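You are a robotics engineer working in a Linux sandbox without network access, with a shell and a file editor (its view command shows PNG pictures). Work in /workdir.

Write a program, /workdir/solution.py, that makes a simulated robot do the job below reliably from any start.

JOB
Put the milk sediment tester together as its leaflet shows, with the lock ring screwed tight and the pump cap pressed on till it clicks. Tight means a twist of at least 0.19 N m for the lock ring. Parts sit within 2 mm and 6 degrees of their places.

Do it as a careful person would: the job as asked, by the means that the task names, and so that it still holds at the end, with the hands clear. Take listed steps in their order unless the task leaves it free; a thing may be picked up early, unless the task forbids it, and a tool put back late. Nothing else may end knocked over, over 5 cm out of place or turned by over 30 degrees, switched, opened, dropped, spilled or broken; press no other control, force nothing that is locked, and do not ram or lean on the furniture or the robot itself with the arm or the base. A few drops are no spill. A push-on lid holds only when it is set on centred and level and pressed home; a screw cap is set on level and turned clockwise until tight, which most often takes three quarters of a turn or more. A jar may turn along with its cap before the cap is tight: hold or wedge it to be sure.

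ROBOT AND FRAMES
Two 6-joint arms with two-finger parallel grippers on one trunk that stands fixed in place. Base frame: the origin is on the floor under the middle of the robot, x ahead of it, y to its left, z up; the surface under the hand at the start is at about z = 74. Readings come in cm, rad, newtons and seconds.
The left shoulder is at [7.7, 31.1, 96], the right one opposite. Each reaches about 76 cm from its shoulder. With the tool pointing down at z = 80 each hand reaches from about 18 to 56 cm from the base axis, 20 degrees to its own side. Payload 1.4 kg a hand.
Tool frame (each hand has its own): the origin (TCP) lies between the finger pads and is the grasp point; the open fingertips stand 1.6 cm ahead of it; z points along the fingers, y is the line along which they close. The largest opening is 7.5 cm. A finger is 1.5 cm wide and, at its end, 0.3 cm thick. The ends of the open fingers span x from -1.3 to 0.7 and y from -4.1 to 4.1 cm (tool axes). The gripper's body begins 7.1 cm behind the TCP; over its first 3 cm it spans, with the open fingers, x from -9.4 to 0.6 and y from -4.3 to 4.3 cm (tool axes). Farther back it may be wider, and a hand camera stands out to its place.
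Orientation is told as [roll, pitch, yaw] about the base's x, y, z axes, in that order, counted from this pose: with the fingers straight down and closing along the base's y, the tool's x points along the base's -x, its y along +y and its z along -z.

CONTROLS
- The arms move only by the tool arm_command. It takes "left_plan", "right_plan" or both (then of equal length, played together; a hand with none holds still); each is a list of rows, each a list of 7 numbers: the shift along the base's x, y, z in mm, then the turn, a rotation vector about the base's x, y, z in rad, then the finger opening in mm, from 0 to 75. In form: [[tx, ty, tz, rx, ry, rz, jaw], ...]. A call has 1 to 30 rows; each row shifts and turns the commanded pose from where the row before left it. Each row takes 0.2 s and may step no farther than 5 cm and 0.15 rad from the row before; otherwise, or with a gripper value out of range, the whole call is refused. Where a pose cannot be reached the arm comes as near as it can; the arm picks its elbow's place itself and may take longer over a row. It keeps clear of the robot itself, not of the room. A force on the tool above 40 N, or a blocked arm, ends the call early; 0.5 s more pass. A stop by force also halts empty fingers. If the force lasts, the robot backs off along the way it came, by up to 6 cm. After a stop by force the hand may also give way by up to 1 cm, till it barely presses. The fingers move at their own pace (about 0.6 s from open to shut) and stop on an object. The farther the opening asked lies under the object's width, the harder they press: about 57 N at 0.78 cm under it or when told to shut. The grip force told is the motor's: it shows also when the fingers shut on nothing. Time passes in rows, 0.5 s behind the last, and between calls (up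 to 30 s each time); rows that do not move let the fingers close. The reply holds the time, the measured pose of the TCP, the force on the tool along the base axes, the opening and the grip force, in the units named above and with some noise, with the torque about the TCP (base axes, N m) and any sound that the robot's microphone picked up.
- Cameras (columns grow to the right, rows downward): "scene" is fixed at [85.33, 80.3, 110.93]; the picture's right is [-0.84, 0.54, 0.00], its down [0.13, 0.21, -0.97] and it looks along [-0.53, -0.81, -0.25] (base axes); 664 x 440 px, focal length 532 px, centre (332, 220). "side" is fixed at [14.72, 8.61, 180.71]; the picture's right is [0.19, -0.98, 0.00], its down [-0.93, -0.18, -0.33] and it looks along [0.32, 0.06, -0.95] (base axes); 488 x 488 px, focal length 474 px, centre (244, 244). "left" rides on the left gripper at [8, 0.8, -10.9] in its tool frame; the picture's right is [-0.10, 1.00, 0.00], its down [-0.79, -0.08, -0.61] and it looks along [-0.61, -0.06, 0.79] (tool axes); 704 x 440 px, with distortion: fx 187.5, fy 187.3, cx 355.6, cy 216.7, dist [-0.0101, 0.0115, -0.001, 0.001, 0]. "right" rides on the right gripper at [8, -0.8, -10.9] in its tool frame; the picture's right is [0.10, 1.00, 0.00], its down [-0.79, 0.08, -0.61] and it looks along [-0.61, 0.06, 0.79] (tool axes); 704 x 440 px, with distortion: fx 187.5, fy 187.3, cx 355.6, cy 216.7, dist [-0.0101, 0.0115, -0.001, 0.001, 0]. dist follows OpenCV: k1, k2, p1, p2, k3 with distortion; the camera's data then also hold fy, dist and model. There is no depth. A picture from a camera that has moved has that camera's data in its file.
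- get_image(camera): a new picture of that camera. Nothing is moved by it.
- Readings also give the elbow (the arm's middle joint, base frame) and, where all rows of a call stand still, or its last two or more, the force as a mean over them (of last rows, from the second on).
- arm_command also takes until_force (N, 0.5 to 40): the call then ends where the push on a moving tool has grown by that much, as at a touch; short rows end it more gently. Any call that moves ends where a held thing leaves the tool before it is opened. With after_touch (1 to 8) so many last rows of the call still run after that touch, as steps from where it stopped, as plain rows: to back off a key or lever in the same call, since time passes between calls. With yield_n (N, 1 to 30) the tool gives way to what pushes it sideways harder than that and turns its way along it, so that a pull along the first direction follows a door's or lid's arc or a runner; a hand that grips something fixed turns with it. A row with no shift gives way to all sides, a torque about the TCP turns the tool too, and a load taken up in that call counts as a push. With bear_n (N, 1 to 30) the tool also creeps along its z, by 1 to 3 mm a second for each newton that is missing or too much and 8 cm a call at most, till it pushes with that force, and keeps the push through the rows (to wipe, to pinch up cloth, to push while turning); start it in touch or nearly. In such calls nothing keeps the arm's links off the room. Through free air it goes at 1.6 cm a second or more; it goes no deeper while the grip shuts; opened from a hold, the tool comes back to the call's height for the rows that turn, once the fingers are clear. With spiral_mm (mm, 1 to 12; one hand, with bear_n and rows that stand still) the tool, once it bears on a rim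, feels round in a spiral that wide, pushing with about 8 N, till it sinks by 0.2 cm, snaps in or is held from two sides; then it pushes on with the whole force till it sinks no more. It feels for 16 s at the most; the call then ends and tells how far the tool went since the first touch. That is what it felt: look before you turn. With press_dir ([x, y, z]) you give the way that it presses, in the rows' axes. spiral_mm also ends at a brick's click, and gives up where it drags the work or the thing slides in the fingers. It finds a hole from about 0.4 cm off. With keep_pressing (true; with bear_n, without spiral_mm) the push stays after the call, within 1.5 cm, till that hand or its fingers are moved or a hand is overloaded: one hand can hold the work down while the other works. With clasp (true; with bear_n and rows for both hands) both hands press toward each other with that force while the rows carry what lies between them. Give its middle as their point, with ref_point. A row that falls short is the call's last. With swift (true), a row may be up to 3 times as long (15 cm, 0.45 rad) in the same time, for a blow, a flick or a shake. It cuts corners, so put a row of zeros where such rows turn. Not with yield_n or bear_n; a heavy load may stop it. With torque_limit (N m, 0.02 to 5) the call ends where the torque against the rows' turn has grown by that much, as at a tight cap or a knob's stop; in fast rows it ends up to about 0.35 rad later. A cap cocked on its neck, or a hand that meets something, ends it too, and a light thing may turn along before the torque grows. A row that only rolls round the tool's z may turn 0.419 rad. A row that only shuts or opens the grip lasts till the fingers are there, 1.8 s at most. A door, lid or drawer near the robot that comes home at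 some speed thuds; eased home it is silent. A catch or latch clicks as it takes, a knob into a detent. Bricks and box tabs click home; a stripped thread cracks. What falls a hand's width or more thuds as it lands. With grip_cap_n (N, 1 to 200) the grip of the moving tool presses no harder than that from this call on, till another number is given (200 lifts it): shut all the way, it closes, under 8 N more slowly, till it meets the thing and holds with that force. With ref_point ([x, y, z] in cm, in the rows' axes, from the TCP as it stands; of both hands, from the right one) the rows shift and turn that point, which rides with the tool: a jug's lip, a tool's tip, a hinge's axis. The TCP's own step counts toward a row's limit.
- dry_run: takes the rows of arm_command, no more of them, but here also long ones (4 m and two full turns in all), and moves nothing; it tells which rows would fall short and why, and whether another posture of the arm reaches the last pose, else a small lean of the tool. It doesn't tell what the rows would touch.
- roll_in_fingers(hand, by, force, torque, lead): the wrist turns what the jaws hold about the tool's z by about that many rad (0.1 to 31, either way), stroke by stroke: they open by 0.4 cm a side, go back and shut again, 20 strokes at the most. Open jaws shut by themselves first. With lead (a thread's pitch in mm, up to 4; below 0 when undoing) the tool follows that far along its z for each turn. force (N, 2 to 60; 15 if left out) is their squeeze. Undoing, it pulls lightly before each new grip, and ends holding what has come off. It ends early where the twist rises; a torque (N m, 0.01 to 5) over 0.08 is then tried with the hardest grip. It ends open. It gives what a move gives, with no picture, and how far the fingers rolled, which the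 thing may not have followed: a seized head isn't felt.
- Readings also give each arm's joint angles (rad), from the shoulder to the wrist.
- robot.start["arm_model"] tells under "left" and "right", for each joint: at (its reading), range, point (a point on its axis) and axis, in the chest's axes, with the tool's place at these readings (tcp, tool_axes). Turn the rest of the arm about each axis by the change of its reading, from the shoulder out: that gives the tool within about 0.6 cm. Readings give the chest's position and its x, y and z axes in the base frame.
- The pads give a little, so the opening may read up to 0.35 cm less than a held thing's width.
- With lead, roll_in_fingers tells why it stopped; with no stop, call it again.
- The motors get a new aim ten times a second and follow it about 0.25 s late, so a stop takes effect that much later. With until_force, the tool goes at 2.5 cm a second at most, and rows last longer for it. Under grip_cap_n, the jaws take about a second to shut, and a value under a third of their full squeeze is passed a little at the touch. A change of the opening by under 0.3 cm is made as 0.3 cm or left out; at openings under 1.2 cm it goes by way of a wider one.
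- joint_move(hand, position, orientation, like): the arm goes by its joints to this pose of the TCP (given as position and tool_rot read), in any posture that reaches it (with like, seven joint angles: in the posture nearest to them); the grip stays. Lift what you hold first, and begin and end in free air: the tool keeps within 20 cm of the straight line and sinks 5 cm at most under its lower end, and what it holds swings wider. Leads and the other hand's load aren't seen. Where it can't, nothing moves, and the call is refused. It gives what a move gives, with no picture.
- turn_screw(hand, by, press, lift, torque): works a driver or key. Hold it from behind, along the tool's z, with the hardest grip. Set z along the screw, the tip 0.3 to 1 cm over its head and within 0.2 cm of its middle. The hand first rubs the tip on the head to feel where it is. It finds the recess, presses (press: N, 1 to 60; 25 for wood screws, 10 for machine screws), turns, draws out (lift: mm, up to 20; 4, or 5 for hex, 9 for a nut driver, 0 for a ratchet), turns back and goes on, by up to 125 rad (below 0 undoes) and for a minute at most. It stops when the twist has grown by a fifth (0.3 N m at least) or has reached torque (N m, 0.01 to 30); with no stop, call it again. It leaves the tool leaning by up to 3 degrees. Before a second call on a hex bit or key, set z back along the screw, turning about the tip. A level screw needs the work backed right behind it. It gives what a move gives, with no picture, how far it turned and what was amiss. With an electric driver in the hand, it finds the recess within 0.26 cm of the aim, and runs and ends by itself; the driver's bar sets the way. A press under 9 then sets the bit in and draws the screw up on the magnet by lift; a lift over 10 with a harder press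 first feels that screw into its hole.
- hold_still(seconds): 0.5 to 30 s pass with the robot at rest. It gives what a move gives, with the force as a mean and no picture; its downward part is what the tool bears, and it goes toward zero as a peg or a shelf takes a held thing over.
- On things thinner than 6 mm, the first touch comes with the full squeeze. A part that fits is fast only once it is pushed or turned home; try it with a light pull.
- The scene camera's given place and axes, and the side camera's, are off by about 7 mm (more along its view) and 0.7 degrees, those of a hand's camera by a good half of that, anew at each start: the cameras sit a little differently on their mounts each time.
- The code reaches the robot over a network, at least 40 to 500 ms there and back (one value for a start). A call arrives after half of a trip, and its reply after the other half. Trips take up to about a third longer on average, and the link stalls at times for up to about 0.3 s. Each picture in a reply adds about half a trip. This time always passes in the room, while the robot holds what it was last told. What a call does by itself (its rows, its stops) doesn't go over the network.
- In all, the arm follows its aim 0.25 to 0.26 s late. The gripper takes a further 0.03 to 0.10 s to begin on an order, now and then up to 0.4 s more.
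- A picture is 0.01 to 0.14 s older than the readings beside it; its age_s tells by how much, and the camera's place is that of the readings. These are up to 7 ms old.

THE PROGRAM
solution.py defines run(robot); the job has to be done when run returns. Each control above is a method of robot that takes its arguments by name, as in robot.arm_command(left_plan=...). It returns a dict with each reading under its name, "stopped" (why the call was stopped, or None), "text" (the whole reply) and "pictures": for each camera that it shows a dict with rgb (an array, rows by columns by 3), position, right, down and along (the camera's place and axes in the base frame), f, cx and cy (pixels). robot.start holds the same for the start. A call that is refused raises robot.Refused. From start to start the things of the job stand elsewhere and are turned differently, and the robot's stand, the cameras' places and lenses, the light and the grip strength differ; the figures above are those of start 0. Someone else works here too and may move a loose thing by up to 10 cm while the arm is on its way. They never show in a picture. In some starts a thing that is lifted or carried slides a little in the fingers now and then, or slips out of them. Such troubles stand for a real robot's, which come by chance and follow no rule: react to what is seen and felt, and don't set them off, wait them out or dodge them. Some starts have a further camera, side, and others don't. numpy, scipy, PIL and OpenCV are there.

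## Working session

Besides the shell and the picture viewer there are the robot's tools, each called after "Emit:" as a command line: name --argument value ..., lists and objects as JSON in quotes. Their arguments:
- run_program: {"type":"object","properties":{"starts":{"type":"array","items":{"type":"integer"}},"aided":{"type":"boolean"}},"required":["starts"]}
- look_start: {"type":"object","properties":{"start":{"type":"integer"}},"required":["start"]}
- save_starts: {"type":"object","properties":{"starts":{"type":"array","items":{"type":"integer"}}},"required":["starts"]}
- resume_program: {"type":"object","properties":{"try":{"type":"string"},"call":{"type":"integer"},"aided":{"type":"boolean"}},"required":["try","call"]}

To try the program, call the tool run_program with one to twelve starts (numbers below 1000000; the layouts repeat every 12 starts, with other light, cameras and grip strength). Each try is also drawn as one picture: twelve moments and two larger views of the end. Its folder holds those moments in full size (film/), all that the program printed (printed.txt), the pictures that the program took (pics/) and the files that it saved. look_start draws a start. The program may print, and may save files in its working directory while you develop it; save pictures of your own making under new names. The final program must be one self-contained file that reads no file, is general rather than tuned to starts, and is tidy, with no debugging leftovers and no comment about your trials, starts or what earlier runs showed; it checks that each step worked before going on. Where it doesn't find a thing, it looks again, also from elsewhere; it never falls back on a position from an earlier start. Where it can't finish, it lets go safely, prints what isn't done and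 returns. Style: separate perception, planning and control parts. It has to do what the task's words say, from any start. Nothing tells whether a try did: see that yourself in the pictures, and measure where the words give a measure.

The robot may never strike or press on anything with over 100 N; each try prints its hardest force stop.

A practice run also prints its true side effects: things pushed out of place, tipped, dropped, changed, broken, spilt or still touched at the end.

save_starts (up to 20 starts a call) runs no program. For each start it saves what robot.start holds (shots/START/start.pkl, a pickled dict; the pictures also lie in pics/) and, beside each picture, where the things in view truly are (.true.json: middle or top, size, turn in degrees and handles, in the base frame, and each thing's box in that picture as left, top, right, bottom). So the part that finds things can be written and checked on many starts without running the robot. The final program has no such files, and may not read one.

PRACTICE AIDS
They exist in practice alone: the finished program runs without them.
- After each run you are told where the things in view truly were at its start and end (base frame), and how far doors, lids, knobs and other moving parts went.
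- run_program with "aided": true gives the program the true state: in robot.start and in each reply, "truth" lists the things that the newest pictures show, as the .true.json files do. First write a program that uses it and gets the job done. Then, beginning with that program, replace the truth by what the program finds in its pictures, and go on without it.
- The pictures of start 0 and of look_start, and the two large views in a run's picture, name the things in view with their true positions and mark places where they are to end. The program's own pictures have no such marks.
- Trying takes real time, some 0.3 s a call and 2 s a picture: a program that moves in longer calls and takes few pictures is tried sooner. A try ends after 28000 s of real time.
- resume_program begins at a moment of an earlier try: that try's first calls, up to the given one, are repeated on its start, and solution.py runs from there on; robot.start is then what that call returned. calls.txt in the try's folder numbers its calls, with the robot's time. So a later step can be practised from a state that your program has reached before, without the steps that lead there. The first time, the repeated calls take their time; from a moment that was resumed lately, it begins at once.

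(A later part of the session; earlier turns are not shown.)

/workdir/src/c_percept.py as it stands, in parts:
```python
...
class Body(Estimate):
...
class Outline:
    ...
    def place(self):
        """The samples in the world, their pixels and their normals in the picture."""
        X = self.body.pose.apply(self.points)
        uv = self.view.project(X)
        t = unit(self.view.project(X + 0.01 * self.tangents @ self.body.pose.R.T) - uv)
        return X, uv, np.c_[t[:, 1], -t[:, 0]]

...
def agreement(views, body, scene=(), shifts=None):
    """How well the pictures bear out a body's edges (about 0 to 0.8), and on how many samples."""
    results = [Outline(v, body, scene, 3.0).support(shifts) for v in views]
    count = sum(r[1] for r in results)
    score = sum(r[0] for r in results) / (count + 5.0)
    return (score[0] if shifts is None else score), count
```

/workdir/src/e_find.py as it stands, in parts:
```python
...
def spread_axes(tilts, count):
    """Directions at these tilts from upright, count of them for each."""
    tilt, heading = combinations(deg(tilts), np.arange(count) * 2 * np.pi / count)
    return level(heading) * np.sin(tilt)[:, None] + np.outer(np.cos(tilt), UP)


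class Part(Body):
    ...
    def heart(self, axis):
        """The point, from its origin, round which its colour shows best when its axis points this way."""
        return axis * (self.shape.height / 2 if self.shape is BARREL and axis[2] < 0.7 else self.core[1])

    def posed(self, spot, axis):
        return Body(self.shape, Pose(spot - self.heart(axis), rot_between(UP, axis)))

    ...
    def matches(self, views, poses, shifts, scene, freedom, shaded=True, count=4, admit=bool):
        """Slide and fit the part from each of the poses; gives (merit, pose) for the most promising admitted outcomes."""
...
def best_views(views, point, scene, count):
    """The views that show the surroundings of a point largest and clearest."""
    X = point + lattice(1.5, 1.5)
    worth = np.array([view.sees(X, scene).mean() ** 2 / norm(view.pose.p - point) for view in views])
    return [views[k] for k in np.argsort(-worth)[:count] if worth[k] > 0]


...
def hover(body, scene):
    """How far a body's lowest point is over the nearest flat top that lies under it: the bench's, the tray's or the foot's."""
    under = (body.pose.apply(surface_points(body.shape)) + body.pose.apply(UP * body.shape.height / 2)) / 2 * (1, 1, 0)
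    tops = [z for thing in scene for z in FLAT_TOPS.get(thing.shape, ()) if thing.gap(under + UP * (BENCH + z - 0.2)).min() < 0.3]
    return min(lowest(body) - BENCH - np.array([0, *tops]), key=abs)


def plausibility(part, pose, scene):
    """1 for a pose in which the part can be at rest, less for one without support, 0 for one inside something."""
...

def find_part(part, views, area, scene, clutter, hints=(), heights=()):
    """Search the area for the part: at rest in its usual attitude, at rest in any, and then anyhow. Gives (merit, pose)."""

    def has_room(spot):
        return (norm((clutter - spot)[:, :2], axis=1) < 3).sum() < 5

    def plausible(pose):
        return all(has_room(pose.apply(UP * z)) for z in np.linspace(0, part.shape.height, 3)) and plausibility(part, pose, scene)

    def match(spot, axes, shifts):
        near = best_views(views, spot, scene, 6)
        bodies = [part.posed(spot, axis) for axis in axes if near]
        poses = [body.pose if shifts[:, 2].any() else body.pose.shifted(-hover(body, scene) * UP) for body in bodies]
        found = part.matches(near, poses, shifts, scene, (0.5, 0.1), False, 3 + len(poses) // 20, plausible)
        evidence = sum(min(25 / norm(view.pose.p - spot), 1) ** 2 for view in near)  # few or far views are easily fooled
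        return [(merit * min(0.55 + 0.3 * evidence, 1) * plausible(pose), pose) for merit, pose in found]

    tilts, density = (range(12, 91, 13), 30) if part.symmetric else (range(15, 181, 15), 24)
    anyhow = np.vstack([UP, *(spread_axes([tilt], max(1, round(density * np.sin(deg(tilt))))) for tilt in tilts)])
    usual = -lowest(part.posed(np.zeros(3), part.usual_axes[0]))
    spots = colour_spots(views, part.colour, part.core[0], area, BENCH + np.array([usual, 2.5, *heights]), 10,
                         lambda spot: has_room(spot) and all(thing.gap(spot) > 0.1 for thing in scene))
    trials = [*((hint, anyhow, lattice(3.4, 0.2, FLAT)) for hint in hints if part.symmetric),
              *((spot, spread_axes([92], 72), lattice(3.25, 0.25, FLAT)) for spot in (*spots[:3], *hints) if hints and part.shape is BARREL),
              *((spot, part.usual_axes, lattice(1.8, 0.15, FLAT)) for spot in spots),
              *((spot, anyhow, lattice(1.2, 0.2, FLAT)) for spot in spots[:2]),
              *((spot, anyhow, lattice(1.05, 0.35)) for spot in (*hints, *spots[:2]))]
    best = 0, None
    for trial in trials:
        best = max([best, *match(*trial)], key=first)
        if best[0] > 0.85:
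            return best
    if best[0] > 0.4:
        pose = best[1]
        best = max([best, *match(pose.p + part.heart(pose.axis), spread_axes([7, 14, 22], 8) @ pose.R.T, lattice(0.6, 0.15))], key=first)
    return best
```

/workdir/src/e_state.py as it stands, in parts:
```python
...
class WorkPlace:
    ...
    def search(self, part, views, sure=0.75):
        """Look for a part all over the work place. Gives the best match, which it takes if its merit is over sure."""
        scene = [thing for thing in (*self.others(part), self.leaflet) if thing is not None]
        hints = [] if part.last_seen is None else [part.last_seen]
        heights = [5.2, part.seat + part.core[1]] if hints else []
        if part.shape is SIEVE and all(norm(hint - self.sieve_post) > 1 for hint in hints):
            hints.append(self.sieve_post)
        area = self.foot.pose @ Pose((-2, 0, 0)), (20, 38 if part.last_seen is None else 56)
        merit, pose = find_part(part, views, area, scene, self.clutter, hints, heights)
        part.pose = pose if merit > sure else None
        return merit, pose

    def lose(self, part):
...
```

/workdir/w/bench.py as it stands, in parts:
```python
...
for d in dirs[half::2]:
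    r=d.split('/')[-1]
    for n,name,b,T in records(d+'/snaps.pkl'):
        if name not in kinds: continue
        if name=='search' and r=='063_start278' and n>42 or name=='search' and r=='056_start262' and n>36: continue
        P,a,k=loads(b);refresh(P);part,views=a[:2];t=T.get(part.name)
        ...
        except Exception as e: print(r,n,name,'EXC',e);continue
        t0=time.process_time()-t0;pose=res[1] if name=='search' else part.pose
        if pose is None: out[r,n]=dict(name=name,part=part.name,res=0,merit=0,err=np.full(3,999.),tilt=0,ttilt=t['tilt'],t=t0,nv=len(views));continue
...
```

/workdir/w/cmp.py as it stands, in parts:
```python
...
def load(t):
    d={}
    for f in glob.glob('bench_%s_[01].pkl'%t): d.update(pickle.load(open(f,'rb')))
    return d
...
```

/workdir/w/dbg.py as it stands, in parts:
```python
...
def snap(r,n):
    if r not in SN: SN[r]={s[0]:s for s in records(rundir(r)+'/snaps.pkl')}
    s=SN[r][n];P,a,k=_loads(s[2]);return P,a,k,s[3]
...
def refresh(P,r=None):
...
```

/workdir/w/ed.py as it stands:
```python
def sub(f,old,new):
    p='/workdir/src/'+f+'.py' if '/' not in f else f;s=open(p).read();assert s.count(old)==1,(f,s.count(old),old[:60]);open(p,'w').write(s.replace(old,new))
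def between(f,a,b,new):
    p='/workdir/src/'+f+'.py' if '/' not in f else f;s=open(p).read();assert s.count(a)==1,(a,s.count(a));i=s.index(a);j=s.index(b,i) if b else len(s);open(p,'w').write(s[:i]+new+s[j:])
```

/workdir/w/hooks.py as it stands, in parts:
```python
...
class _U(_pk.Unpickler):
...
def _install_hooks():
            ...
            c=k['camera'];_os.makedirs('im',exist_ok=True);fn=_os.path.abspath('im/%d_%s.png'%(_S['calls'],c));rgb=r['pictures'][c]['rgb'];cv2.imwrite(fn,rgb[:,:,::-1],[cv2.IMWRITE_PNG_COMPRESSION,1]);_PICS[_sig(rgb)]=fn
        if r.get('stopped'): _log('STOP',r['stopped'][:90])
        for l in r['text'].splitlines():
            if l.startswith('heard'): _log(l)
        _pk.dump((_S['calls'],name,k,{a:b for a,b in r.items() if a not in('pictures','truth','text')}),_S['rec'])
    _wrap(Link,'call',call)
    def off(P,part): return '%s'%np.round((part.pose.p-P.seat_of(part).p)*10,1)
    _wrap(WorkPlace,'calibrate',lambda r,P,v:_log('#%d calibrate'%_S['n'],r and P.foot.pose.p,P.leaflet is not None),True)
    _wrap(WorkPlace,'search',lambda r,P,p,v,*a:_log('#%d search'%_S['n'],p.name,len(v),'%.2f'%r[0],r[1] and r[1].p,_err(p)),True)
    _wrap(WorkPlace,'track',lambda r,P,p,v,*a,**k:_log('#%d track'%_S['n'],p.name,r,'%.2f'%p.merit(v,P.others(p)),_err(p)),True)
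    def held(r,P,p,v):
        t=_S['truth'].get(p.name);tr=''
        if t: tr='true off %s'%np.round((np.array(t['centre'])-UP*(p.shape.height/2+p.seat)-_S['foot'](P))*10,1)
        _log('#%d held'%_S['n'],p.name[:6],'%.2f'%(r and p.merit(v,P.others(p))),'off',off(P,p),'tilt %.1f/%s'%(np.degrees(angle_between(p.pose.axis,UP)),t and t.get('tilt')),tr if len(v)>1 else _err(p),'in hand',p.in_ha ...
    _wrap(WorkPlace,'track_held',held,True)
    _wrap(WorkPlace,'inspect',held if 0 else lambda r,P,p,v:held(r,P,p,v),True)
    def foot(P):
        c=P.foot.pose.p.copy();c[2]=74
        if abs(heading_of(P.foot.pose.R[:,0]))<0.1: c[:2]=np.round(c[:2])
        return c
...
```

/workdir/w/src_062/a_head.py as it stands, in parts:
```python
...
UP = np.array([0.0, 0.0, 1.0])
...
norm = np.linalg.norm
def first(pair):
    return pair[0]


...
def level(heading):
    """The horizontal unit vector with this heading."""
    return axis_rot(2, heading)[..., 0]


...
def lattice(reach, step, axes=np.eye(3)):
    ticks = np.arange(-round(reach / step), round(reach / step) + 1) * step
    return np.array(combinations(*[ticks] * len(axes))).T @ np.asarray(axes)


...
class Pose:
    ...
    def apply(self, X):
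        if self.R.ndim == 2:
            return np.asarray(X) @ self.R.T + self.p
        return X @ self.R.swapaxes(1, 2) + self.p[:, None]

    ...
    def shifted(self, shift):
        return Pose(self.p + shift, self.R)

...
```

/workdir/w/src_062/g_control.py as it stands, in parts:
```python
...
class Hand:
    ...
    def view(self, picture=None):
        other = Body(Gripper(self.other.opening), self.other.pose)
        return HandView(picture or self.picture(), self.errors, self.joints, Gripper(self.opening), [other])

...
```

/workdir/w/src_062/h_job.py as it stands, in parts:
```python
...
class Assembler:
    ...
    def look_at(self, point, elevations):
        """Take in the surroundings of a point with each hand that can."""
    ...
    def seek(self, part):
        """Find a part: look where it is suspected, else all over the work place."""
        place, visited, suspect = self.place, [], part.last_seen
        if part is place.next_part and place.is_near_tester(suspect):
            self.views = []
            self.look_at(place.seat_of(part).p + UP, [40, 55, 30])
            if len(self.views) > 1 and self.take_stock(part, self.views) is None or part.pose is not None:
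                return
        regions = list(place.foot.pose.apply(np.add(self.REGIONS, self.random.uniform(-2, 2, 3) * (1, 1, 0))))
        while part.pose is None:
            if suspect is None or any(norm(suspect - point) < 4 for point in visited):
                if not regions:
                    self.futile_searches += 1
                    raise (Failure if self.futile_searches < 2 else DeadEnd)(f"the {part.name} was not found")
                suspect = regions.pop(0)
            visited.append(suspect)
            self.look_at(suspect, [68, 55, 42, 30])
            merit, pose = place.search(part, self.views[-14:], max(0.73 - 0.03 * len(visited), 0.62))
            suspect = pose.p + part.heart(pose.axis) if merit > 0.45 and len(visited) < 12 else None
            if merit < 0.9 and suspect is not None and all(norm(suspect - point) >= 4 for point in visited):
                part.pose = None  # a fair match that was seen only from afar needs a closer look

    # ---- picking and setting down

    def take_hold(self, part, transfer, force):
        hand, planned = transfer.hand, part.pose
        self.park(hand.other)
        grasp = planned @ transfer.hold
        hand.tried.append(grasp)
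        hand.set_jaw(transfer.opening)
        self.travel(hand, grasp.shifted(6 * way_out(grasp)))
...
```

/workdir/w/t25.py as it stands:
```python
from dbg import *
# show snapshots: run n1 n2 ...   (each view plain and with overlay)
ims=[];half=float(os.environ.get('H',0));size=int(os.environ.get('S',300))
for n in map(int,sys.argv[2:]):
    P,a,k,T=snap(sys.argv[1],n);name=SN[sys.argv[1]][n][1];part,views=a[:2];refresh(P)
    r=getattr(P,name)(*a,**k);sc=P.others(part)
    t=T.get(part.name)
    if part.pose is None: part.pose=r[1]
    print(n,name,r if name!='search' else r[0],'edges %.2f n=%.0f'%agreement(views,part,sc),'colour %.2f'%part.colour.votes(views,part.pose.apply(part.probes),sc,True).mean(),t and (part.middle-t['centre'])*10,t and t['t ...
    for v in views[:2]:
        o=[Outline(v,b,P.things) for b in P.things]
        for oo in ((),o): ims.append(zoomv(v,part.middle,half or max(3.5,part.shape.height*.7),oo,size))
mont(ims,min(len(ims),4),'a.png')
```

```bash
cd /workdir/w; export OMP_NUM_THREADS=1 OPENBLAS_NUM_THREADS=1; cat > e1.py <<'EOF'
from ed import *
sub('e_find','''def find_part(part, views, area, scene, clutter, hints=(), heights=()):
    """Search the area for the part: at rest in its usual attitude, at rest in any, and then anyhow. Gives (merit, pose)."""
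''','''def distinctness(part, pose, views, scene):
    """1 for a match that holds in its place alone, 0 for one that holds as well beside it, as along a straight edge."""
    beside = max(part.shape.height, 2 * part.shape.radius) * level(np.arange(120) * np.pi / 60)
    own, *others = agreement(views, Body(part.shape, pose), scene, np.vstack([np.zeros(3), beside]))[0]
    return np.interp(max(others) / max(own, 0.01), (0.6, 0.9), (1, 0))


def find_part(part, views, area, scene, clutter, hints=(), heights=()):
    """Search the area for the part: at rest in its usual attitude, at rest in any, and then anyhow.

    Gives (merit, pose) of the matches, the best first.
    """
''')
between('e_find','''    def plausible(pose):
        return all(has_room''','''    tilts, density =''','''    def match(spot, axes, shifts):
        near = best_views(views, spot, scene, 6)

        def credit(pose):
            return (all(has_room(pose.apply(UP * z)) for z in np.linspace(0, part.shape.height, 3))
                    and (distinct := distinctness(part, pose, near, scene)) and distinct * plausibility(part, pose, scene))

        bodies = [part.posed(spot, axis) for axis in axes if near]
        poses = [body.pose if shifts[:, 2].any() else body.pose.shifted(-hover(body, scene) * UP) for body in bodies]
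        found = part.matches(near, poses, shifts, scene, (0.5, 0.1), False, 3 + len(poses) // 20, credit)
        evidence = sum(min(25 / norm(view.pose.p - spot), 1) ** 2 for view in near)  # few or far views are easily fooled
        return [(merit * min(0.55 + 0.3 * evidence, 1) * credit(pose), pose) for merit, pose in found]

''')
between('e_find','''    best = 0, None
    for trial in trials:''',None,'''    found = [(0, None)]
    for trial in trials:
        found += match(*trial)
        merit, pose = max(found, key=first)
        if merit > 0.85:
            break
    if 0.4 < merit <= 0.85:
        found += match(pose.p + part.heart(pose.axis), spread_axes([7, 14, 22], 8) @ pose.R.T, lattice(0.6, 0.15))
    return sorted(found, key=first, reverse=True)
''')
sub('e_state','''        """Look for a part all over the work place. Gives the best match, which it takes if its merit is over sure."""''',
'''        """Look for a part all over the work place. Gives the matches, and takes the best if its merit is over sure."""''')
sub('e_state','''        merit, pose = find_part(part, views, area, scene, self.clutter, hints, heights)
        part.pose = pose if merit > sure else None
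        return merit, pose
''','''        found = find_part(part, views, area, scene, self.clutter, hints, heights)
        merit, pose = found[0]
        part.pose = pose if merit > sure else None
        return found
''')
between('h_job','''        regions = list(place.foot.pose.apply''','''    # ---- picking and setting down''','''
        def is_new(spot):
            return all(norm(spot - point) > 4 for point in visited)

        regions = list(place.foot.pose.apply(np.add(self.REGIONS, self.random.uniform(-2, 2, 3) * (1, 1, 0))))
        while part.pose is None:
            if suspect is None:
                if not regions:
                    self.futile_searches += 1
                    raise (Failure if self.futile_searches < 2 else DeadEnd)(f"the {part.name} was not found")
                suspect = regions.pop(0)
            visited.append(suspect)
            self.look_at(suspect, [68, 55, 42, 30])
            found = place.search(part, self.views[-14:], max(0.73 - 0.03 * len(visited), 0.62))
            leads = [pose.p + part.heart(pose.axis) for merit, pose in found if merit > 0.45 and len(visited) < 12]
            suspect = next(filter(is_new, leads), None)
            if leads and is_new(leads[0]) and found[0][0] < 0.9:
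                part.pose = None  # a fair match that was seen only from afar needs a closer look

''')
EOF
cp -r ../src src_063b; python3 e1.py
sed -i "s/'%.2f'%r\[0\],r\[1\] and r\[1\].p,_err(p))/'%.2f'%r[0][0],r[0][1] and r[0][1].p,_err(p))/" hooks.py; grep -n "search'" hooks.py
sed -i "s/t0=time.process_time()-t0;pose=res\[1\]/t0=time.process_time()-t0;res=res[0] if name=='search' and isinstance(res,list) else res;pose=res[1]/" bench.py
sed -i "s/r=getattr(P,name)(\*a,\*\*k);sc/r=getattr(P,name)(*a,**k);r=r[0] if isinstance(r,list) else r;sc/" t25.py
cat > t102.py <<'EOF'
from dbg import *
r=sys.argv[1]
for n in map(int,sys.argv[2:]):
    P,a,k,T=snap(r,n);refresh(P);part,views=a[:2]
    t0=time.process_time();F=P.search(*a,**k);t=T.get(part.name);seen=[];s=''
    for m,pose in F:
        if pose is None or m<0.35 or any(norm(pose.p-p)<3 for p in seen): continue
        seen.append(pose.p);s+=' | %.2f %s e%.1f'%(m,np.round(pose.p,0),norm(pose.apply(UP*part.shape.height/2)-t['centre']))
    print(n,part.name,len(views),'t %.0f'%(time.process_time()-t0),s,flush=True)
EOF
python3 t102.py 063_start278 8 10 30 31 34 35 36 37 38 39 40 41 42 43 60
```

```text
65:    _wrap(WorkPlace,'search',lambda r,P,p,v,*a:_log('#%d search'%_S['n'],p.name,len(v),'%.2f'%r[0][0],r[0][1] and r[0][1].p,_err(p)),True)
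8 sieve disc 14 t 41  | 0.80 [51.  9. 76.] e0.1 | 0.50 [59. -5. 74.] e16.3
10 sieve disc 14 t 47  | 0.84 [51.  9. 76.] e0.0 | 0.48 [40. 19. 77.] e15.5
30 sieve disc 4 t 43  | 0.51 [51. -5. 82.] e13.1 | 0.41 [65.  5. 76.] e18.3 | 0.36 [50.  8. 76.] e22.1
31 sieve disc 6 t 54  | 0.36 [51. -5. 83.] e13.0
34 sieve disc 2 t 20  | 0.43 [65.  6. 76.] e18.5
35 sieve disc 4 t 37  | 0.64 [51. -5. 82.] e12.4 | 0.46 [64.  4. 76.] e16.8
36 sieve disc 6 t 51  | 0.42 [50. -5. 82.] e12.6 | 0.40 [39. 35. 74.] e51.2 | 0.40 [64.  5. 76.] e17.9
37 sieve disc 8 t 47  | 0.42 [50. -5. 82.] e12.6 | 0.40 [39. 35. 74.] e51.2 | 0.40 [64.  5. 76.] e17.9
Still running in the background as job /tmp/bash_jobs.1000/0e3905af0e83 (pid 15673).
```

```bash
cd /workdir/w; tail -n 8 /tmp/bash_jobs.1000/0e3905af0e83/stdout; pgrep -af bench.py; ls -la bench_old*; cat bench_old?.log
```

```text
37 sieve disc 8 t 47  | 0.42 [50. -5. 82.] e12.6 | 0.40 [39. 35. 74.] e51.2 | 0.40 [64.  5. 76.] e17.9
38 sieve disc 10 t 61  | 0.54 [52. -4. 82.] e12.4
39 sieve disc 12 t 58  | 0.48 [ 59. -12.  74.] e0.2
40 sieve disc 14 t 62  | 0.48 [ 59. -12.  74.] e0.2
41 sieve disc 14 t 67  | 0.36 [39. 34. 75.] e50.7
42 sieve disc 14 t 75 
43 sieve disc 14 t 53  | 0.43 [63.  5. 74.] e17.8 | 0.40 [59. -5. 75.] e6.7
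60 sieve disc 2 t 17 
-rw-r--r-- 1 agent agent      0 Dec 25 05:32 bench_old0.log
-rw-r--r-- 1 agent agent      0 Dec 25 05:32 bench_old1.log
-rw-r--r-- 1 agent agent  80493 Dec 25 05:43 bench_old_0.pkl
-rw-r--r-- 1 agent agent 177062 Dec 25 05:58 bench_old_1.pkl
```

View /workdir/runs/063_start278/film.png

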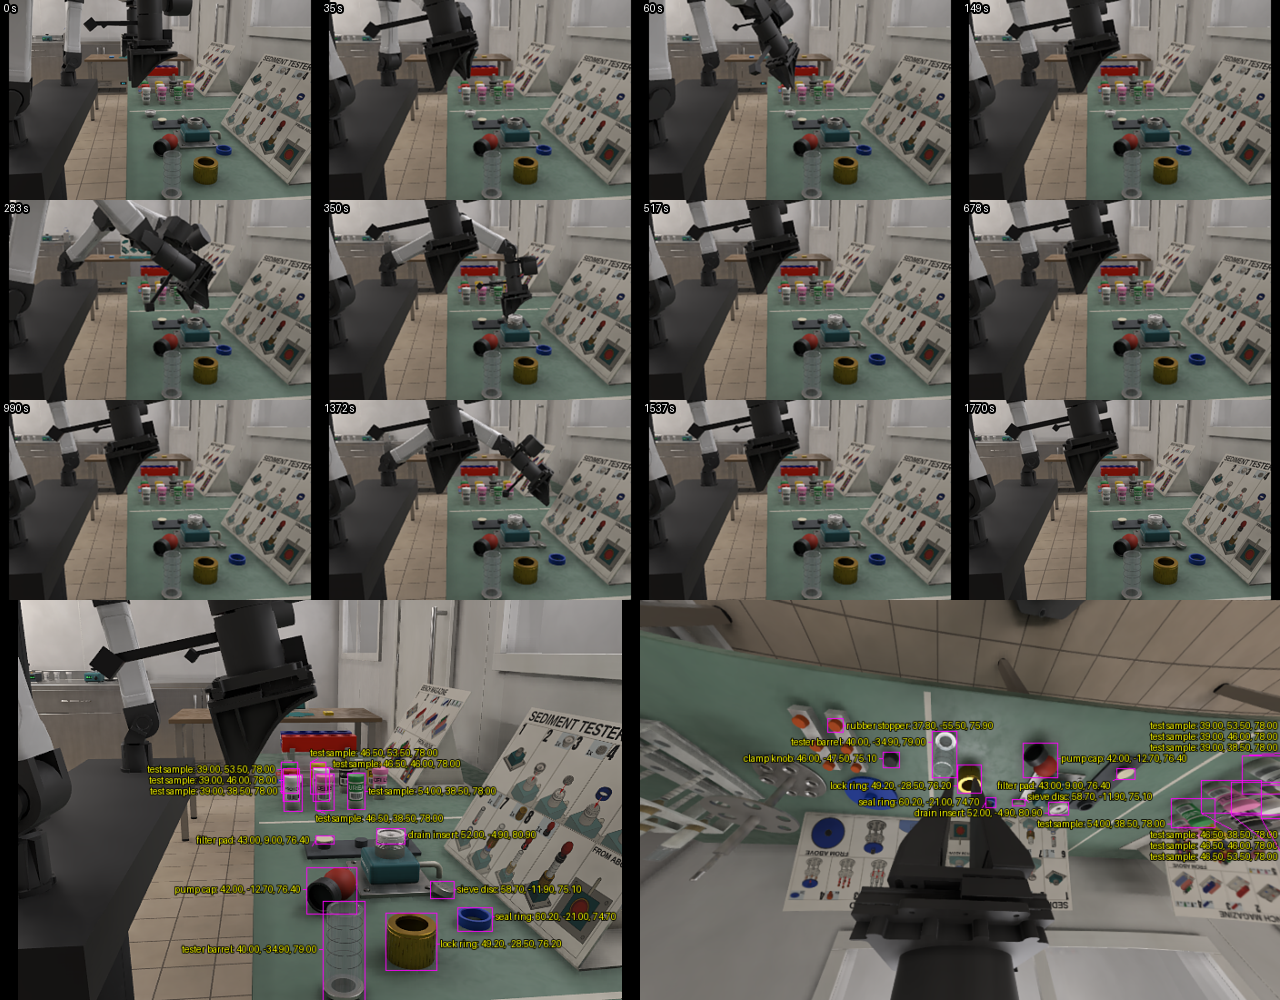

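```bash
cd /workdir/w; python3 - <<'EOF'
import pickle,collections,glob
for k in (0,1):
    d=pickle.load(open(f'bench_old_{k}.pkl','rb'));c=collections.Counter();t=collections.Counter()
    for (r,n),o in d.items(): c[r]+=1;t[r]+=o['t']
    print(k,[(r[:3]+r[-3:],c[r],round(t[r])) for r in c])
print(sorted(d.split('/')[-1] for g in ['054','056','063'] for d in glob.glob('../runs/%s*'%g)))
EOF
cat ../src/f_plan.py
```

```text
0 [('054240', 100, 77), ('054242', 89, 93), ('054244', 98, 76), ('054247', 103, 78), ('054249', 106, 115)]
1 [('054241', 105, 77), ('054243', 142, 111), ('054245', 85, 78), ('054248', 95, 79), ('054250', 85, 68), ('056252', 87, 75), ('056254', 93, 128), ('056256', 109, 90), ('056259', 102, 70), ('056261', 86, 108), ('056263', 101, 85)]
['054_start240', '054_start241', '054_start242', '054_start243', '054_start244', '054_start245', '054_start247', '054_start248', '054_start249', '054_start250', '054_start251', '056_start252', '056_start253', '056_start254', '056_start255', '056_start256', '056_start257', '056_start259', '056_start260', '056_start261', '056_start262', '056_start263', '063_start276', '063_start277', '063_start278', '063_start279', '063_start280', '063_start281', '063_start283', '063_start284', '063_start285', '063_start286', '063_start287']


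# ======================================================================================
# Planning: clearances, routes, grasps and viewpoints
# ======================================================================================

def box_body(frame, low, high):
    low, high = np.array(low, float), np.array(high, float)
    return Body(Block(high - low, 0.1, 0), frame @ Pose((*(low + high)[:2] / 2, low[2])))


TRUNK = box_body(Pose(), (-30, -50, 0), (12, 50, 91))


def obstacles(place, but=None):
    """The known things, and the room that is left to whatever stands beside and behind the work place."""
    if place.foot is None:
        return [TRUNK]
    frame, left, right = place.foot.pose, place.borders[1], -place.borders[-1]
    beside = [((-40, left, 0), (40, 99, 10)), ((-40, -99, 0), (40, right, 10)), ((-40, -99, 0), (40, min(right - 4, -55), 35)),
              ((15, 33, 0), (60, 99, 28)), ((15, -99, 0), (60, -33, 28))]
    drain = box_body(frame, (4, -0.6, 0), DRAIN + (0.5, 0.6, 3.2))
    behind = place.leaflet or box_body(frame, (12, -33, 0), (60, 33, 28))
    maybe_fitted = [Body(part.shape, place.seat_of(part)) for part in place.parts if part.pose is None and place.is_near_tester(part.last_seen)]
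    return [TRUNK, drain, behind, *(box_body(frame, *box) for box in beside), *place.others(but), *maybe_fitted]


class ArmBulk:
    """An arm as an obstacle for the other one, with the berth that the robot itself keeps."""
    HAND = np.array([(-1, 0, -1, 4), (-3.5, 0, -6, 6), (-4.4, 0, -12, 5.5), (-4.4, 0, -17, 4.5), (2.5, 0, -11, 3), (8.5, 0, -11.8, 2.5)])
    BERTH = 1.5

    def __init__(self, hand, joints):
        tools = hand.errors.tool(np.atleast_2d(joints))
        links, radii = hand.arm.link_spheres(np.atleast_2d(joints) + hand.errors.values[:6])
        self.middles = np.concatenate([tools.apply(self.HAND[:, :3]), links], 1).reshape(-1, 3)
        self.radii = np.tile(np.r_[self.HAND[:, 3], radii], len(links)) + self.BERTH

    def gap(self, X):
        return (cdist(X.reshape(-1, 3), self.middles) - self.radii).min(1).reshape(X.shape[:-1])


class Space:
    """The room that an arm has, with its fingers at one opening and perhaps a part in them."""

    def __init__(self, hand, obstacles, opening, load=None, floor=BENCH):
        self.arm, self.errors, self.tried, self.obstacles, self.floor = hand.arm, hand.errors, hand.tried, obstacles, floor
        self.spheres, self.loaded = Gripper(opening).spheres, load is not None
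        if self.loaded:
            self.spheres = np.vstack([self.spheres, np.pad(load.in_hand.apply(surface_points(load.shape)), ((0, 0), (0, 1)))])

    def gaps(self, q):
        """For each row of joint angles, the gap at each sphere of the hand and the arm."""
        links, radii = self.arm.link_spheres(q + self.errors.values[:6])
        X = np.concatenate([self.errors.tool(q).apply(self.spheres[:, :3]), links], 1)
        return np.min([X[..., 2] - self.floor, *(body.gap(X) for body in self.obstacles)], 0) - np.r_[self.spheres[:, 3], radii]

    def clearance(self, q):
        return self.gaps(q).min(1)

    def over_floor(self, tools):
        """How high the hand's lowest point is over the floor, at each of the poses."""
        return (tools.apply(self.spheres[:, :3])[..., 2] - self.spheres[:, 3]).min(-1) - self.floor

    def span(self, a, b):
        """About how far the hand travels between two sets of joint angles."""
        return norm((a - b) * (45, 45, 35, 25, 20, 10), axis=-1)


def plan_route(space, start, goal):
    """Joint angles to pass, in straight lines, on a short way to the goal that is as clear as can be had."""
    for margin, growth in ((2.5 if space.loaded else 2.0, 0.15), (1.5, 0.06), (0.7, 0.0)):
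        route = route_with(space, start, goal, margin, growth)
        if route is not None:
            return route
    raise Failure("there is no clear way for the arm")


def route_with(space, start, goal, margin, growth):
    """A route that keeps the margin, or near its ends gains clearance at this rate; None if there is none.

    A part is carried no higher than it has to be.
    """
    rise, back, share = combinations([0, 3, 7, 13, 20], [0, 3, 7, 13], np.linspace(0, 1, 4 if space.loaded else 2))
    direct = space.errors.tool(start + np.outer(share, goal - start))
    vias = direct.shifted(np.outer(rise, UP) + back[:, None] * unit((space.arm.base - direct.p) * (1, 1, 0)))
    swivel, reach, tilt = combinations(np.linspace(start[0], goal[0], 3), [24, 34], deg([10, 40]))
    homes = Pose(space.arm.base + reach[:, None] * level(swivel) + UP * (BENCH + 26), tool_axes(swivel, tilt))
    nodes = np.vstack([space.errors.readings_for(vias[rise + back > 0]), space.errors.readings_for(homes)])
    nodes = np.vstack([start, goal, nodes[space.arm.leeway(nodes) > deg(2)]])
    at_ends = space.clearance(nodes[:2]) - 0.2

    def clear(q):
        growing = [gap + growth * space.span(q, at) for gap, at in zip(at_ends, nodes)]
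        return space.clearance(q) >= np.minimum(margin, np.minimum(*growing))

    nodes = nodes[clear(nodes)]
    heights = space.errors.tool(nodes).p[:, 2]
    excess = space.loaded * (heights - heights[:2].max()).clip(min=0)
    spans, checked = space.span(nodes[:, None], nodes) + 4, set()
    costs = spans + 2 * excess
    while True:
        lengths, before = dijkstra(costs, indices=0, return_predecessors=True)
        if not np.isfinite(lengths[1]):
            return None
        path = [1]
        while path[0]:
            path.insert(0, before[path[0]])
        legs = [leg for leg in zip(path, path[1:]) if leg not in checked]
        if not legs:
            return nodes[path[1:]]
        for a, b in legs:
            checked.add((a, b))
            if not clear(np.linspace(nodes[a], nodes[b], 2 + int(spans[a, b] / 1.5))).all():
                costs[a, b] = costs[b, a] = np.inf
                break


def way_out(tool):
    """The direction in which open fingers leave a part."""
    return unit(UP - tool.axis)


def access(tools, rise):
    """Shifts from a tool's pose at a part along the ways in and out: with open fingers, and up with the part."""
    return [0 * UP, 3 * way_out(tools), 6 * way_out(tools), *np.outer(np.linspace(3, rise, 1 + int(rise / 5)), UP)]


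def awkwardness(space, tools, shifts, allowance=0.15):
    """How ill each pose suits the arm, counting the poses shifted from it too; infinite if it won't do."""
    q = np.array([space.errors.readings_for(tools.shifted(shift)) for shift in shifts])
    leeway = space.arm.leeway(q).min(0)
    cost = 3 * (1 - leeway / deg(16)).clip(min=0) ** 2 + 0.5 * (q[0, :, 4] - np.pi / 2) ** 2 + 0.15 * q[0, :, 5] ** 2
    cost[(leeway < deg(3)) | (space.over_floor(tools) < -allowance)] = np.inf
    for pose in space.tried:
        cost += 1.5 * np.exp(-((tools.p - pose.p) ** 2).sum(1) / 9 - 4 * ((tools.R - pose.R) ** 2).sum((1, 2)))
    tips = np.flatnonzero(space.spheres[:, 2] > -0.5)
    near, far = np.full((2, len(cost)), 9.0)
    for stage in q:
        rows = np.flatnonzero(np.isfinite(cost))
        gaps = space.gaps(stage[rows])
        near[rows] = np.minimum(near[rows], gaps[:, tips].min(1))
        far[rows] = np.minimum(far[rows], np.delete(gaps, tips, 1).min(1))
        cost[np.minimum(near, far) < -allowance] = np.inf
    return cost + 6 * (0.25 - near).clip(min=0) + 3 * (1 - far / 1.2).clip(min=0) ** 2


class Holds:
    """The ways to hold a part: tool poses in its frame, by kind (rows) and by azimuth (columns)."""
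    ANGLES = deg([-90, -75, -60, -45, -30, -20, -10, 0, 10, 20, 25, 30, 35, 40, 45, 50, 53, 56, 59, 62, 66, 70, 75, 80, 90])
    INVERTED_ANGLES = deg([-78, -66, -55, -45, -35, 0, 20, 30, 40, 50, 56, 66, 78])
    SHALLOW_ANGLES = deg([-120, -105, -90, -75, -60, -45, 45, 60, 75, 90, 105])
    BALL_ANGLES = deg([-135, -110, -90, -65, -40, 0, 25, 45, 60, 75, 90, 100, 110, 120, 130, 138])
    BALL_SKEWS = deg([0, 12, -12, 24, -24, 36, -36, 48, -48])  # of the line along which the fingers close, out of square with the axis
    AZIMUTHS = deg(np.arange(0, 360, 10))

    def __init__(self, part):
        grip, shape = part.grip, part.shape
        self.opening = min(grip.width + 1.5, 7.5)
        tools, angles = [self.tools_at(self.ANGLES, grip.depth, grip.low)], [self.ANGLES]
        if grip.low_inverted is not None:
            inverted = Pose(UP * shape.height, axis_rot(0, np.pi))
            tools.append(inverted @ self.tools_at(self.INVERTED_ANGLES, grip.depth, grip.low_inverted))
            angles.append(np.pi - self.INVERTED_ANGLES)
        costs = [((angle - deg(grip.angle)) / deg(25)) ** 2 for angle in angles]
        if shape is BARREL:  # shallow holds, for when it lies far out and a finger has to slant in under it
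            tools.append(self.tools_at(self.SHALLOW_ANGLES, 0.3, 5))
            costs.append(np.full(len(self.SHALLOW_ANGLES), 25))
        if shape.ball:
            skews, slants = combinations(self.BALL_SKEWS, self.BALL_ANGLES)
            R = axis_rot(2, self.AZIMUTHS) @ (axis_rot(0, skews) @ tool_axes(0, slants))[:, None]
            tools.append(Pose(UP * shape.ball[1] - times(R, (-0.1, 0, 0.9)), R))
            costs.append(20 + 10 * np.abs(skews))
        self.tools = Pose(np.concatenate([t.p for t in tools]), np.concatenate([t.R for t in tools]))
        spheres = Gripper(self.opening).spheres
        room = (shape.gap(self.tools[:, 0].apply(spheres[:, :3])) - spheres[:, 3]).min(1)
        if shape is BARREL:  # the flange is wider than the tube, and must stay out of the fingers
            flange = times(self.tools.R[:, 0].swapaxes(1, 2), 0.6 * UP - self.tools.p[:, 0])
            room = np.minimum(room, (flange @ Gripper.GRASP[:3, :3].T - Gripper.GRASP[:3, 3]).max(1) - 1.8)
        self.costs = np.where(room > 0, np.concatenate(costs), np.inf)

    @classmethod
    def tools_at(cls, angles, depth, low, azimuths=None):
        azimuths = cls.AZIMUTHS if azimuths is None else azimuths
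        angle, azimuth = np.meshgrid(angles, azimuths, indexing="ij")
        inset = np.where(angle > 0, np.clip(0.6 * np.cos(angle) ** 2, depth, 2 * depth), 0.6)
        point = Gripper.CORNER - inset[..., None] * (1, 0, 0) - (0, 0, depth)
        height = low + depth * np.cos(angle) + inset * np.abs(np.sin(angle))
        R = tool_axes(azimuth, angle)
        return Pose(height[..., None] * UP - times(R, point), R)

    def rate(self, space, pose, rise, kinds=None):
        """The awkwardness of each hold with the part at this pose, where it must also move up by rise."""
        costs = np.full(self.tools.p.shape[:2], np.inf)
        kinds = np.isfinite(self.costs if kinds is None else self.costs + kinds)
        tools = pose @ self.tools[kinds]
        tools = Pose(tools.p.reshape(-1, 3), tools.R.reshape(-1, 3, 3))
        costs[kinds] = (awkwardness(space, tools, access(tools, rise)) + 4 * tools.R[:, 2, 1] ** 2).reshape(-1, len(self.AZIMUTHS))
        return costs


@dataclasses.dataclass
class Transfer:
    """One carry of a part: by which hand, how held, and to its seat or else to a stage."""
    hand: object
    opening: float
    hold: Pose
    stage: Pose = None
    cost: float = 0.0


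def entry_rise(place, part):
    """How far over its seat a part begins its way down."""
    gate = part.gates[0]
    return {other.shape: other.seat for other in place.parts}.get(gate.mate, 0) + gate.height + 2.5 - part.seat


def crowding(hand, tools):
    """A cost for tool poses at the tester that leave the other hand no good view from the side."""
    wanted = heading_of(tools.p - hand.arm.base) - hand.side * deg(15)
    return 2 * wrapped(heading_of(tools.R[..., 1]) - np.pi / 2 - wanted) ** 2


def blindness(space, part, tools, place):
    """A cost for tool poses from which other things hide the part from the hand's camera."""
    eyes = (tools @ space.errors.mount).p
    points = part.pose.apply(part.probes[::3] + 0.2 * UP)
    hidden = np.zeros((len(points), *eyes.shape[:-1]), bool)
    for (k, point), thing in itertools.product(enumerate(points), place.others(part)):
        if thing.gap(point) < 15:
            hidden[k] |= thing.hides(eyes.reshape(-1, 3), point).reshape(eyes.shape[:-1])
    return 1.5 * hidden.mean(0) ** 2


def best_transfer(place, part, hands, later=None):
    """The best way to take a part to its seat, or to a stage from which there is a better one.

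    With later, the work place as it will be at the part's turn, it is taken to a stage in any case.
    """
    holds, seat, then = Holds(part), place.seat_of(part), later or place
    spaces = [Space(hand, obstacles(place, but=part), holds.opening) for hand in hands]
    picks = np.array([holds.rate(space, part.pose, 3) + blindness(space, part, part.pose @ holds.tools, place) for space in spaces])
    seats = np.array([holds.rate(Space(hand, obstacles(then, but=part), holds.opening), seat, entry_rise(then, part))
                      + crowding(hand, seat @ holds.tools) for hand in hands])
    seats -= min(seats.min(), 1e9)

    def best(starts, ends, stage=None):
        costs = starts.min(2) + ends.min(2) + holds.costs * (1 if stage is None else 0.1)
        h, kind = np.unravel_index(costs.argmin(), costs.shape)
        return Transfer(hands[h], holds.opening, holds.tools[kind, starts[h, kind].argmin()], stage, costs[h, kind])

    options = [] if later else [best(picks, seats)]
    if later or options[0].cost > 6:
        useful = np.minimum(*(np.where(costs < costs.min() + 3, 0, np.inf) for costs in (picks.min(2), seats.min(2) + holds.costs)))
        for stage in stages(place, part, hands):
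            there = np.array([holds.rate(space, stage, 3, kinds) for space, kinds in zip(spaces, useful)])
            options.append(best(picks, there, stage))
            options[-1].cost += best(there, seats).cost + 4 + 0.02 * norm(stage.p - part.pose.p) - 0.5 * min(options[-1].cost, 6)
    return min(options, key=lambda option: option.cost, default=Transfer(None, 0, None, cost=np.inf))


def plan_transfer(place, hands):
    """The part to move next, and how. One that lies on the tester, or that it would shut in, is moved away beforehand."""
    part = place.next_part
    for waiting in place.parts[:place.parts.index(part):-1]:
        if place.is_on_tester(waiting):
            return waiting, best_transfer(place, waiting, hands, place.at_turn_of(waiting))
    if part.shape is BARREL:
        for waiting in place.parts[place.parts.index(part) + 1:]:
            later = place.at_turn_of(waiting)
            cost = best_transfer(later, waiting, hands).cost
            if cost > 8 and (early := best_transfer(place, waiting, hands, later)).cost < cost - 2:
                return waiting, early
    return part, best_transfer(place, part, hands)


def plan_setting(space, hand, part, goals, rise):
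    """The tool pose that best sets a held part at one of the goals, turned anyhow about its own axis; or just over it."""
    spins = axis_rot(2, deg(np.arange(0, 360, 5)))
    options = [goal @ Pose(np.zeros((len(spins), 3)), spins) @ part.in_hand.inverse for goal in goals]
    tools = Pose(np.vstack([o.p for o in options]), np.vstack([o.R for o in options]))
    drops = (-space.over_floor(tools) - 0.1).clip(0, 2)
    tools = tools.shifted(np.outer(drops, UP))
    costs = awkwardness(space, tools, access(tools, rise), 0.35) + 4 * tools.R[:, 2, 1] ** 2 + crowding(hand, tools) + 4 * drops
    if not np.isfinite(costs.min()):
        raise Failure("it can't be set down as it is held")
    return tools[costs.argmin()]


def free_spots(place, part):
    """Spots on the bench with room for the part and a hand round it, the roomiest first."""
    spots = place.foot.pose.apply(np.array(combinations(np.arange(-14, 3, 2), np.arange(-26, 27, 2), [0])).T)
    room = np.min([body.gap(spots + UP * z) for body in obstacles(place, but=part) for z in (0.3, 2.5)], 0)
    order = np.argsort(-np.minimum(room, 9) + 0.05 * norm(spots - part.pose.p, axis=1))
    return spots[order][room[order] > part.shape.radius + 2]


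def on_bench(shape, spot, axis):
    """The pose in which a shape with its axis this way touches the bench at a spot."""
    body = Body(shape, Pose(spot - 0.5 * shape.height * axis, rot_between(UP, axis)))
    return body.pose.shifted(UP * (BENCH - lowest(body)))


def stages(place, part, hands):
    """Poses in which the part could be laid down for a new hold."""
    spots = free_spots(place, part)
    for hand in hands:
        near = spots[np.abs(norm((spots - hand.arm.base)[:, :2], axis=1) - 36) < 6]
        for spot in near[:1]:
            radial = heading_of(spot - hand.arm.base)
            for axis in (UP, *level(radial + deg([0, 45, -45, 90, -90, 180]))):
                if axis[2] or part.shape.height > 2:
                    yield on_bench(part.shape, spot, axis)


def plan_viewpoint(space, probe, targets, scene, distances, elevations, across=None):
    """Joint angles from which the hand's camera sees the targets well; if asked, at right angles to a heading."""
    azimuth, elevation, distance, pan, dip = combinations(deg(np.arange(-135, 136, 15)), deg(elevations), distances,
                                                          deg([-40, -20, 0, 20, 40]), deg([12, 26]))
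    eyes = targets.mean(0) + distance[:, None] * (np.outer(np.sin(elevation), UP) - np.cos(elevation)[:, None] * level(azimuth))
    R = tool_axes(azimuth + pan, np.pi / 2 - elevation - dip)
    tools = Pose(eyes - R @ space.errors.mount.p, R)
    q = space.errors.readings_for(tools)
    leeway = space.arm.leeway(q)
    cost = 0.12 * distance + 2 * np.abs(elevation - deg(elevations[0])) + (1 - leeway / deg(15)).clip(min=0) ** 2 + 0.3 * (q[:, 4] - np.pi / 2) ** 2
    if across is not None:
        cost += 3 * np.cos(azimuth - across) ** 2
    order = np.argsort(cost)
    order = order[leeway[order] > deg(4)]
    order = order[space.clearance(q[order]) > 1.5][:40]
    if not len(order):
        raise Failure("there is no place to look from")
    for k in order:
        probe.pose = tools[k] @ space.errors.mount
        cost[k] += 4 * (1 - probe.sees(targets, scene).mean())
    return q[order[cost[order].argmin()]]


def plan_touch(place, part, point, hands):
    """The hand, and its pose, with which to touch a point of a part from above."""
    R = tool_axes(*combinations(deg(np.arange(-120, 121, 15)), deg([12, 22, 32, 42])))
    tools = Pose(point - R @ Gripper.TIP, R)
    costs = np.array([awkwardness(Space(hand, obstacles(place, but=part), 0), tools, [UP, 5 * UP]) for hand in hands])
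    if not np.isfinite(costs.min()):
        raise Failure("there is no way to reach it")
    h, k = np.unravel_index(costs.argmin(), costs.shape)
    return hands[h], tools[k]


def plan_strokes(place, ring, hands):
    """The hand for screwing the ring, and its poses along a stroke with the ring at z = 0."""
    headings, best = deg(np.arange(130, -131, -5)), (np.inf,)
    for hand, tilt in itertools.product(hands, deg([63, 66, 69])):
        space = Space(hand, obstacles(place, but=ring), 7.5)
        tools = Holds.tools_at([tilt], 0.9, 2.7, headings)[0].shifted(place.foot.pose.p)
        costs = awkwardness(space, tools.shifted(UP * ring.seat), [0 * UP, UP])
        for count in (21, 17, 13, 9):
            worst = np.lib.stride_tricks.sliding_window_view(costs, count).max(1)
            k = worst.argmin()
            best = min(best, (worst[k] + 40 / count, hand, tools[k:k + count]), key=first)
    if not np.isfinite(best[0]):
        raise Failure("there is no room to turn it")
    return best[1:]


def plan_press(place, cap, hands):
    """The hold on the cap with which a push down asks least of the soft wrist."""
    holds, best = Holds(cap), (np.inf,)
    for hand in hands:
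        costs = holds.rate(Space(hand, obstacles(place, but=cap), holds.opening), cap.pose, 3)
        for index in zip(*np.nonzero(np.isfinite(costs[:len(Holds.ANGLES)]) & (Holds.ANGLES[:, None] > deg(28)))):
            q = hand.errors.readings_for(cap.pose @ holds.tools[index])
            levers = hand.arm.jacobian(q + hand.errors.values[:6], cap.pose.p)[2]
            cost = costs[index] + 0.5 * np.abs(levers[3:]).max()
            best = min(best, (cost, Transfer(hand, holds.opening, holds.tools[index])), key=first)
    if not np.isfinite(best[0]):
        raise Failure("there is no way to take hold of it")
    return best[1]
```

```bash
cd /workdir/w; export OMP_NUM_THREADS=1 OPENBLAS_NUM_THREADS=1; pkill -f bench.py; python3 - <<'EOF'
s=open('bench.py').read()
s=s.replace("out={}\n","fn='bench_%s_%d.pkl'%(tag,half);out=pickle.load(open(fn,'rb')) if os.path.exists(fn) else {}\n")
s=s.replace("    r=d.split('/')[-1]\n","    r=d.split('/')[-1];ns=0\n    if any(k[0]==r for k in out): continue\n")
s=s.replace("        if name=='search' and r==","        ns+=name=='search'\n        if name=='search' and ns>11: continue\n        if name=='search' and r==")
open('bench.py','w').write(s)
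EOF
(for k in 0 1; do (SRC=/workdir/w/src_062 python3 bench.py old $k track,track_held,inspect,search > bench_old$k.log 2>&1; python3 bench.py new $k track,track_held,inspect,search > bench_new$k.log 2>&1) & done; wait)
```

```text
Still running in the background as job /tmp/bash_jobs.1000/60f73171bc6e (pid 15900).
```

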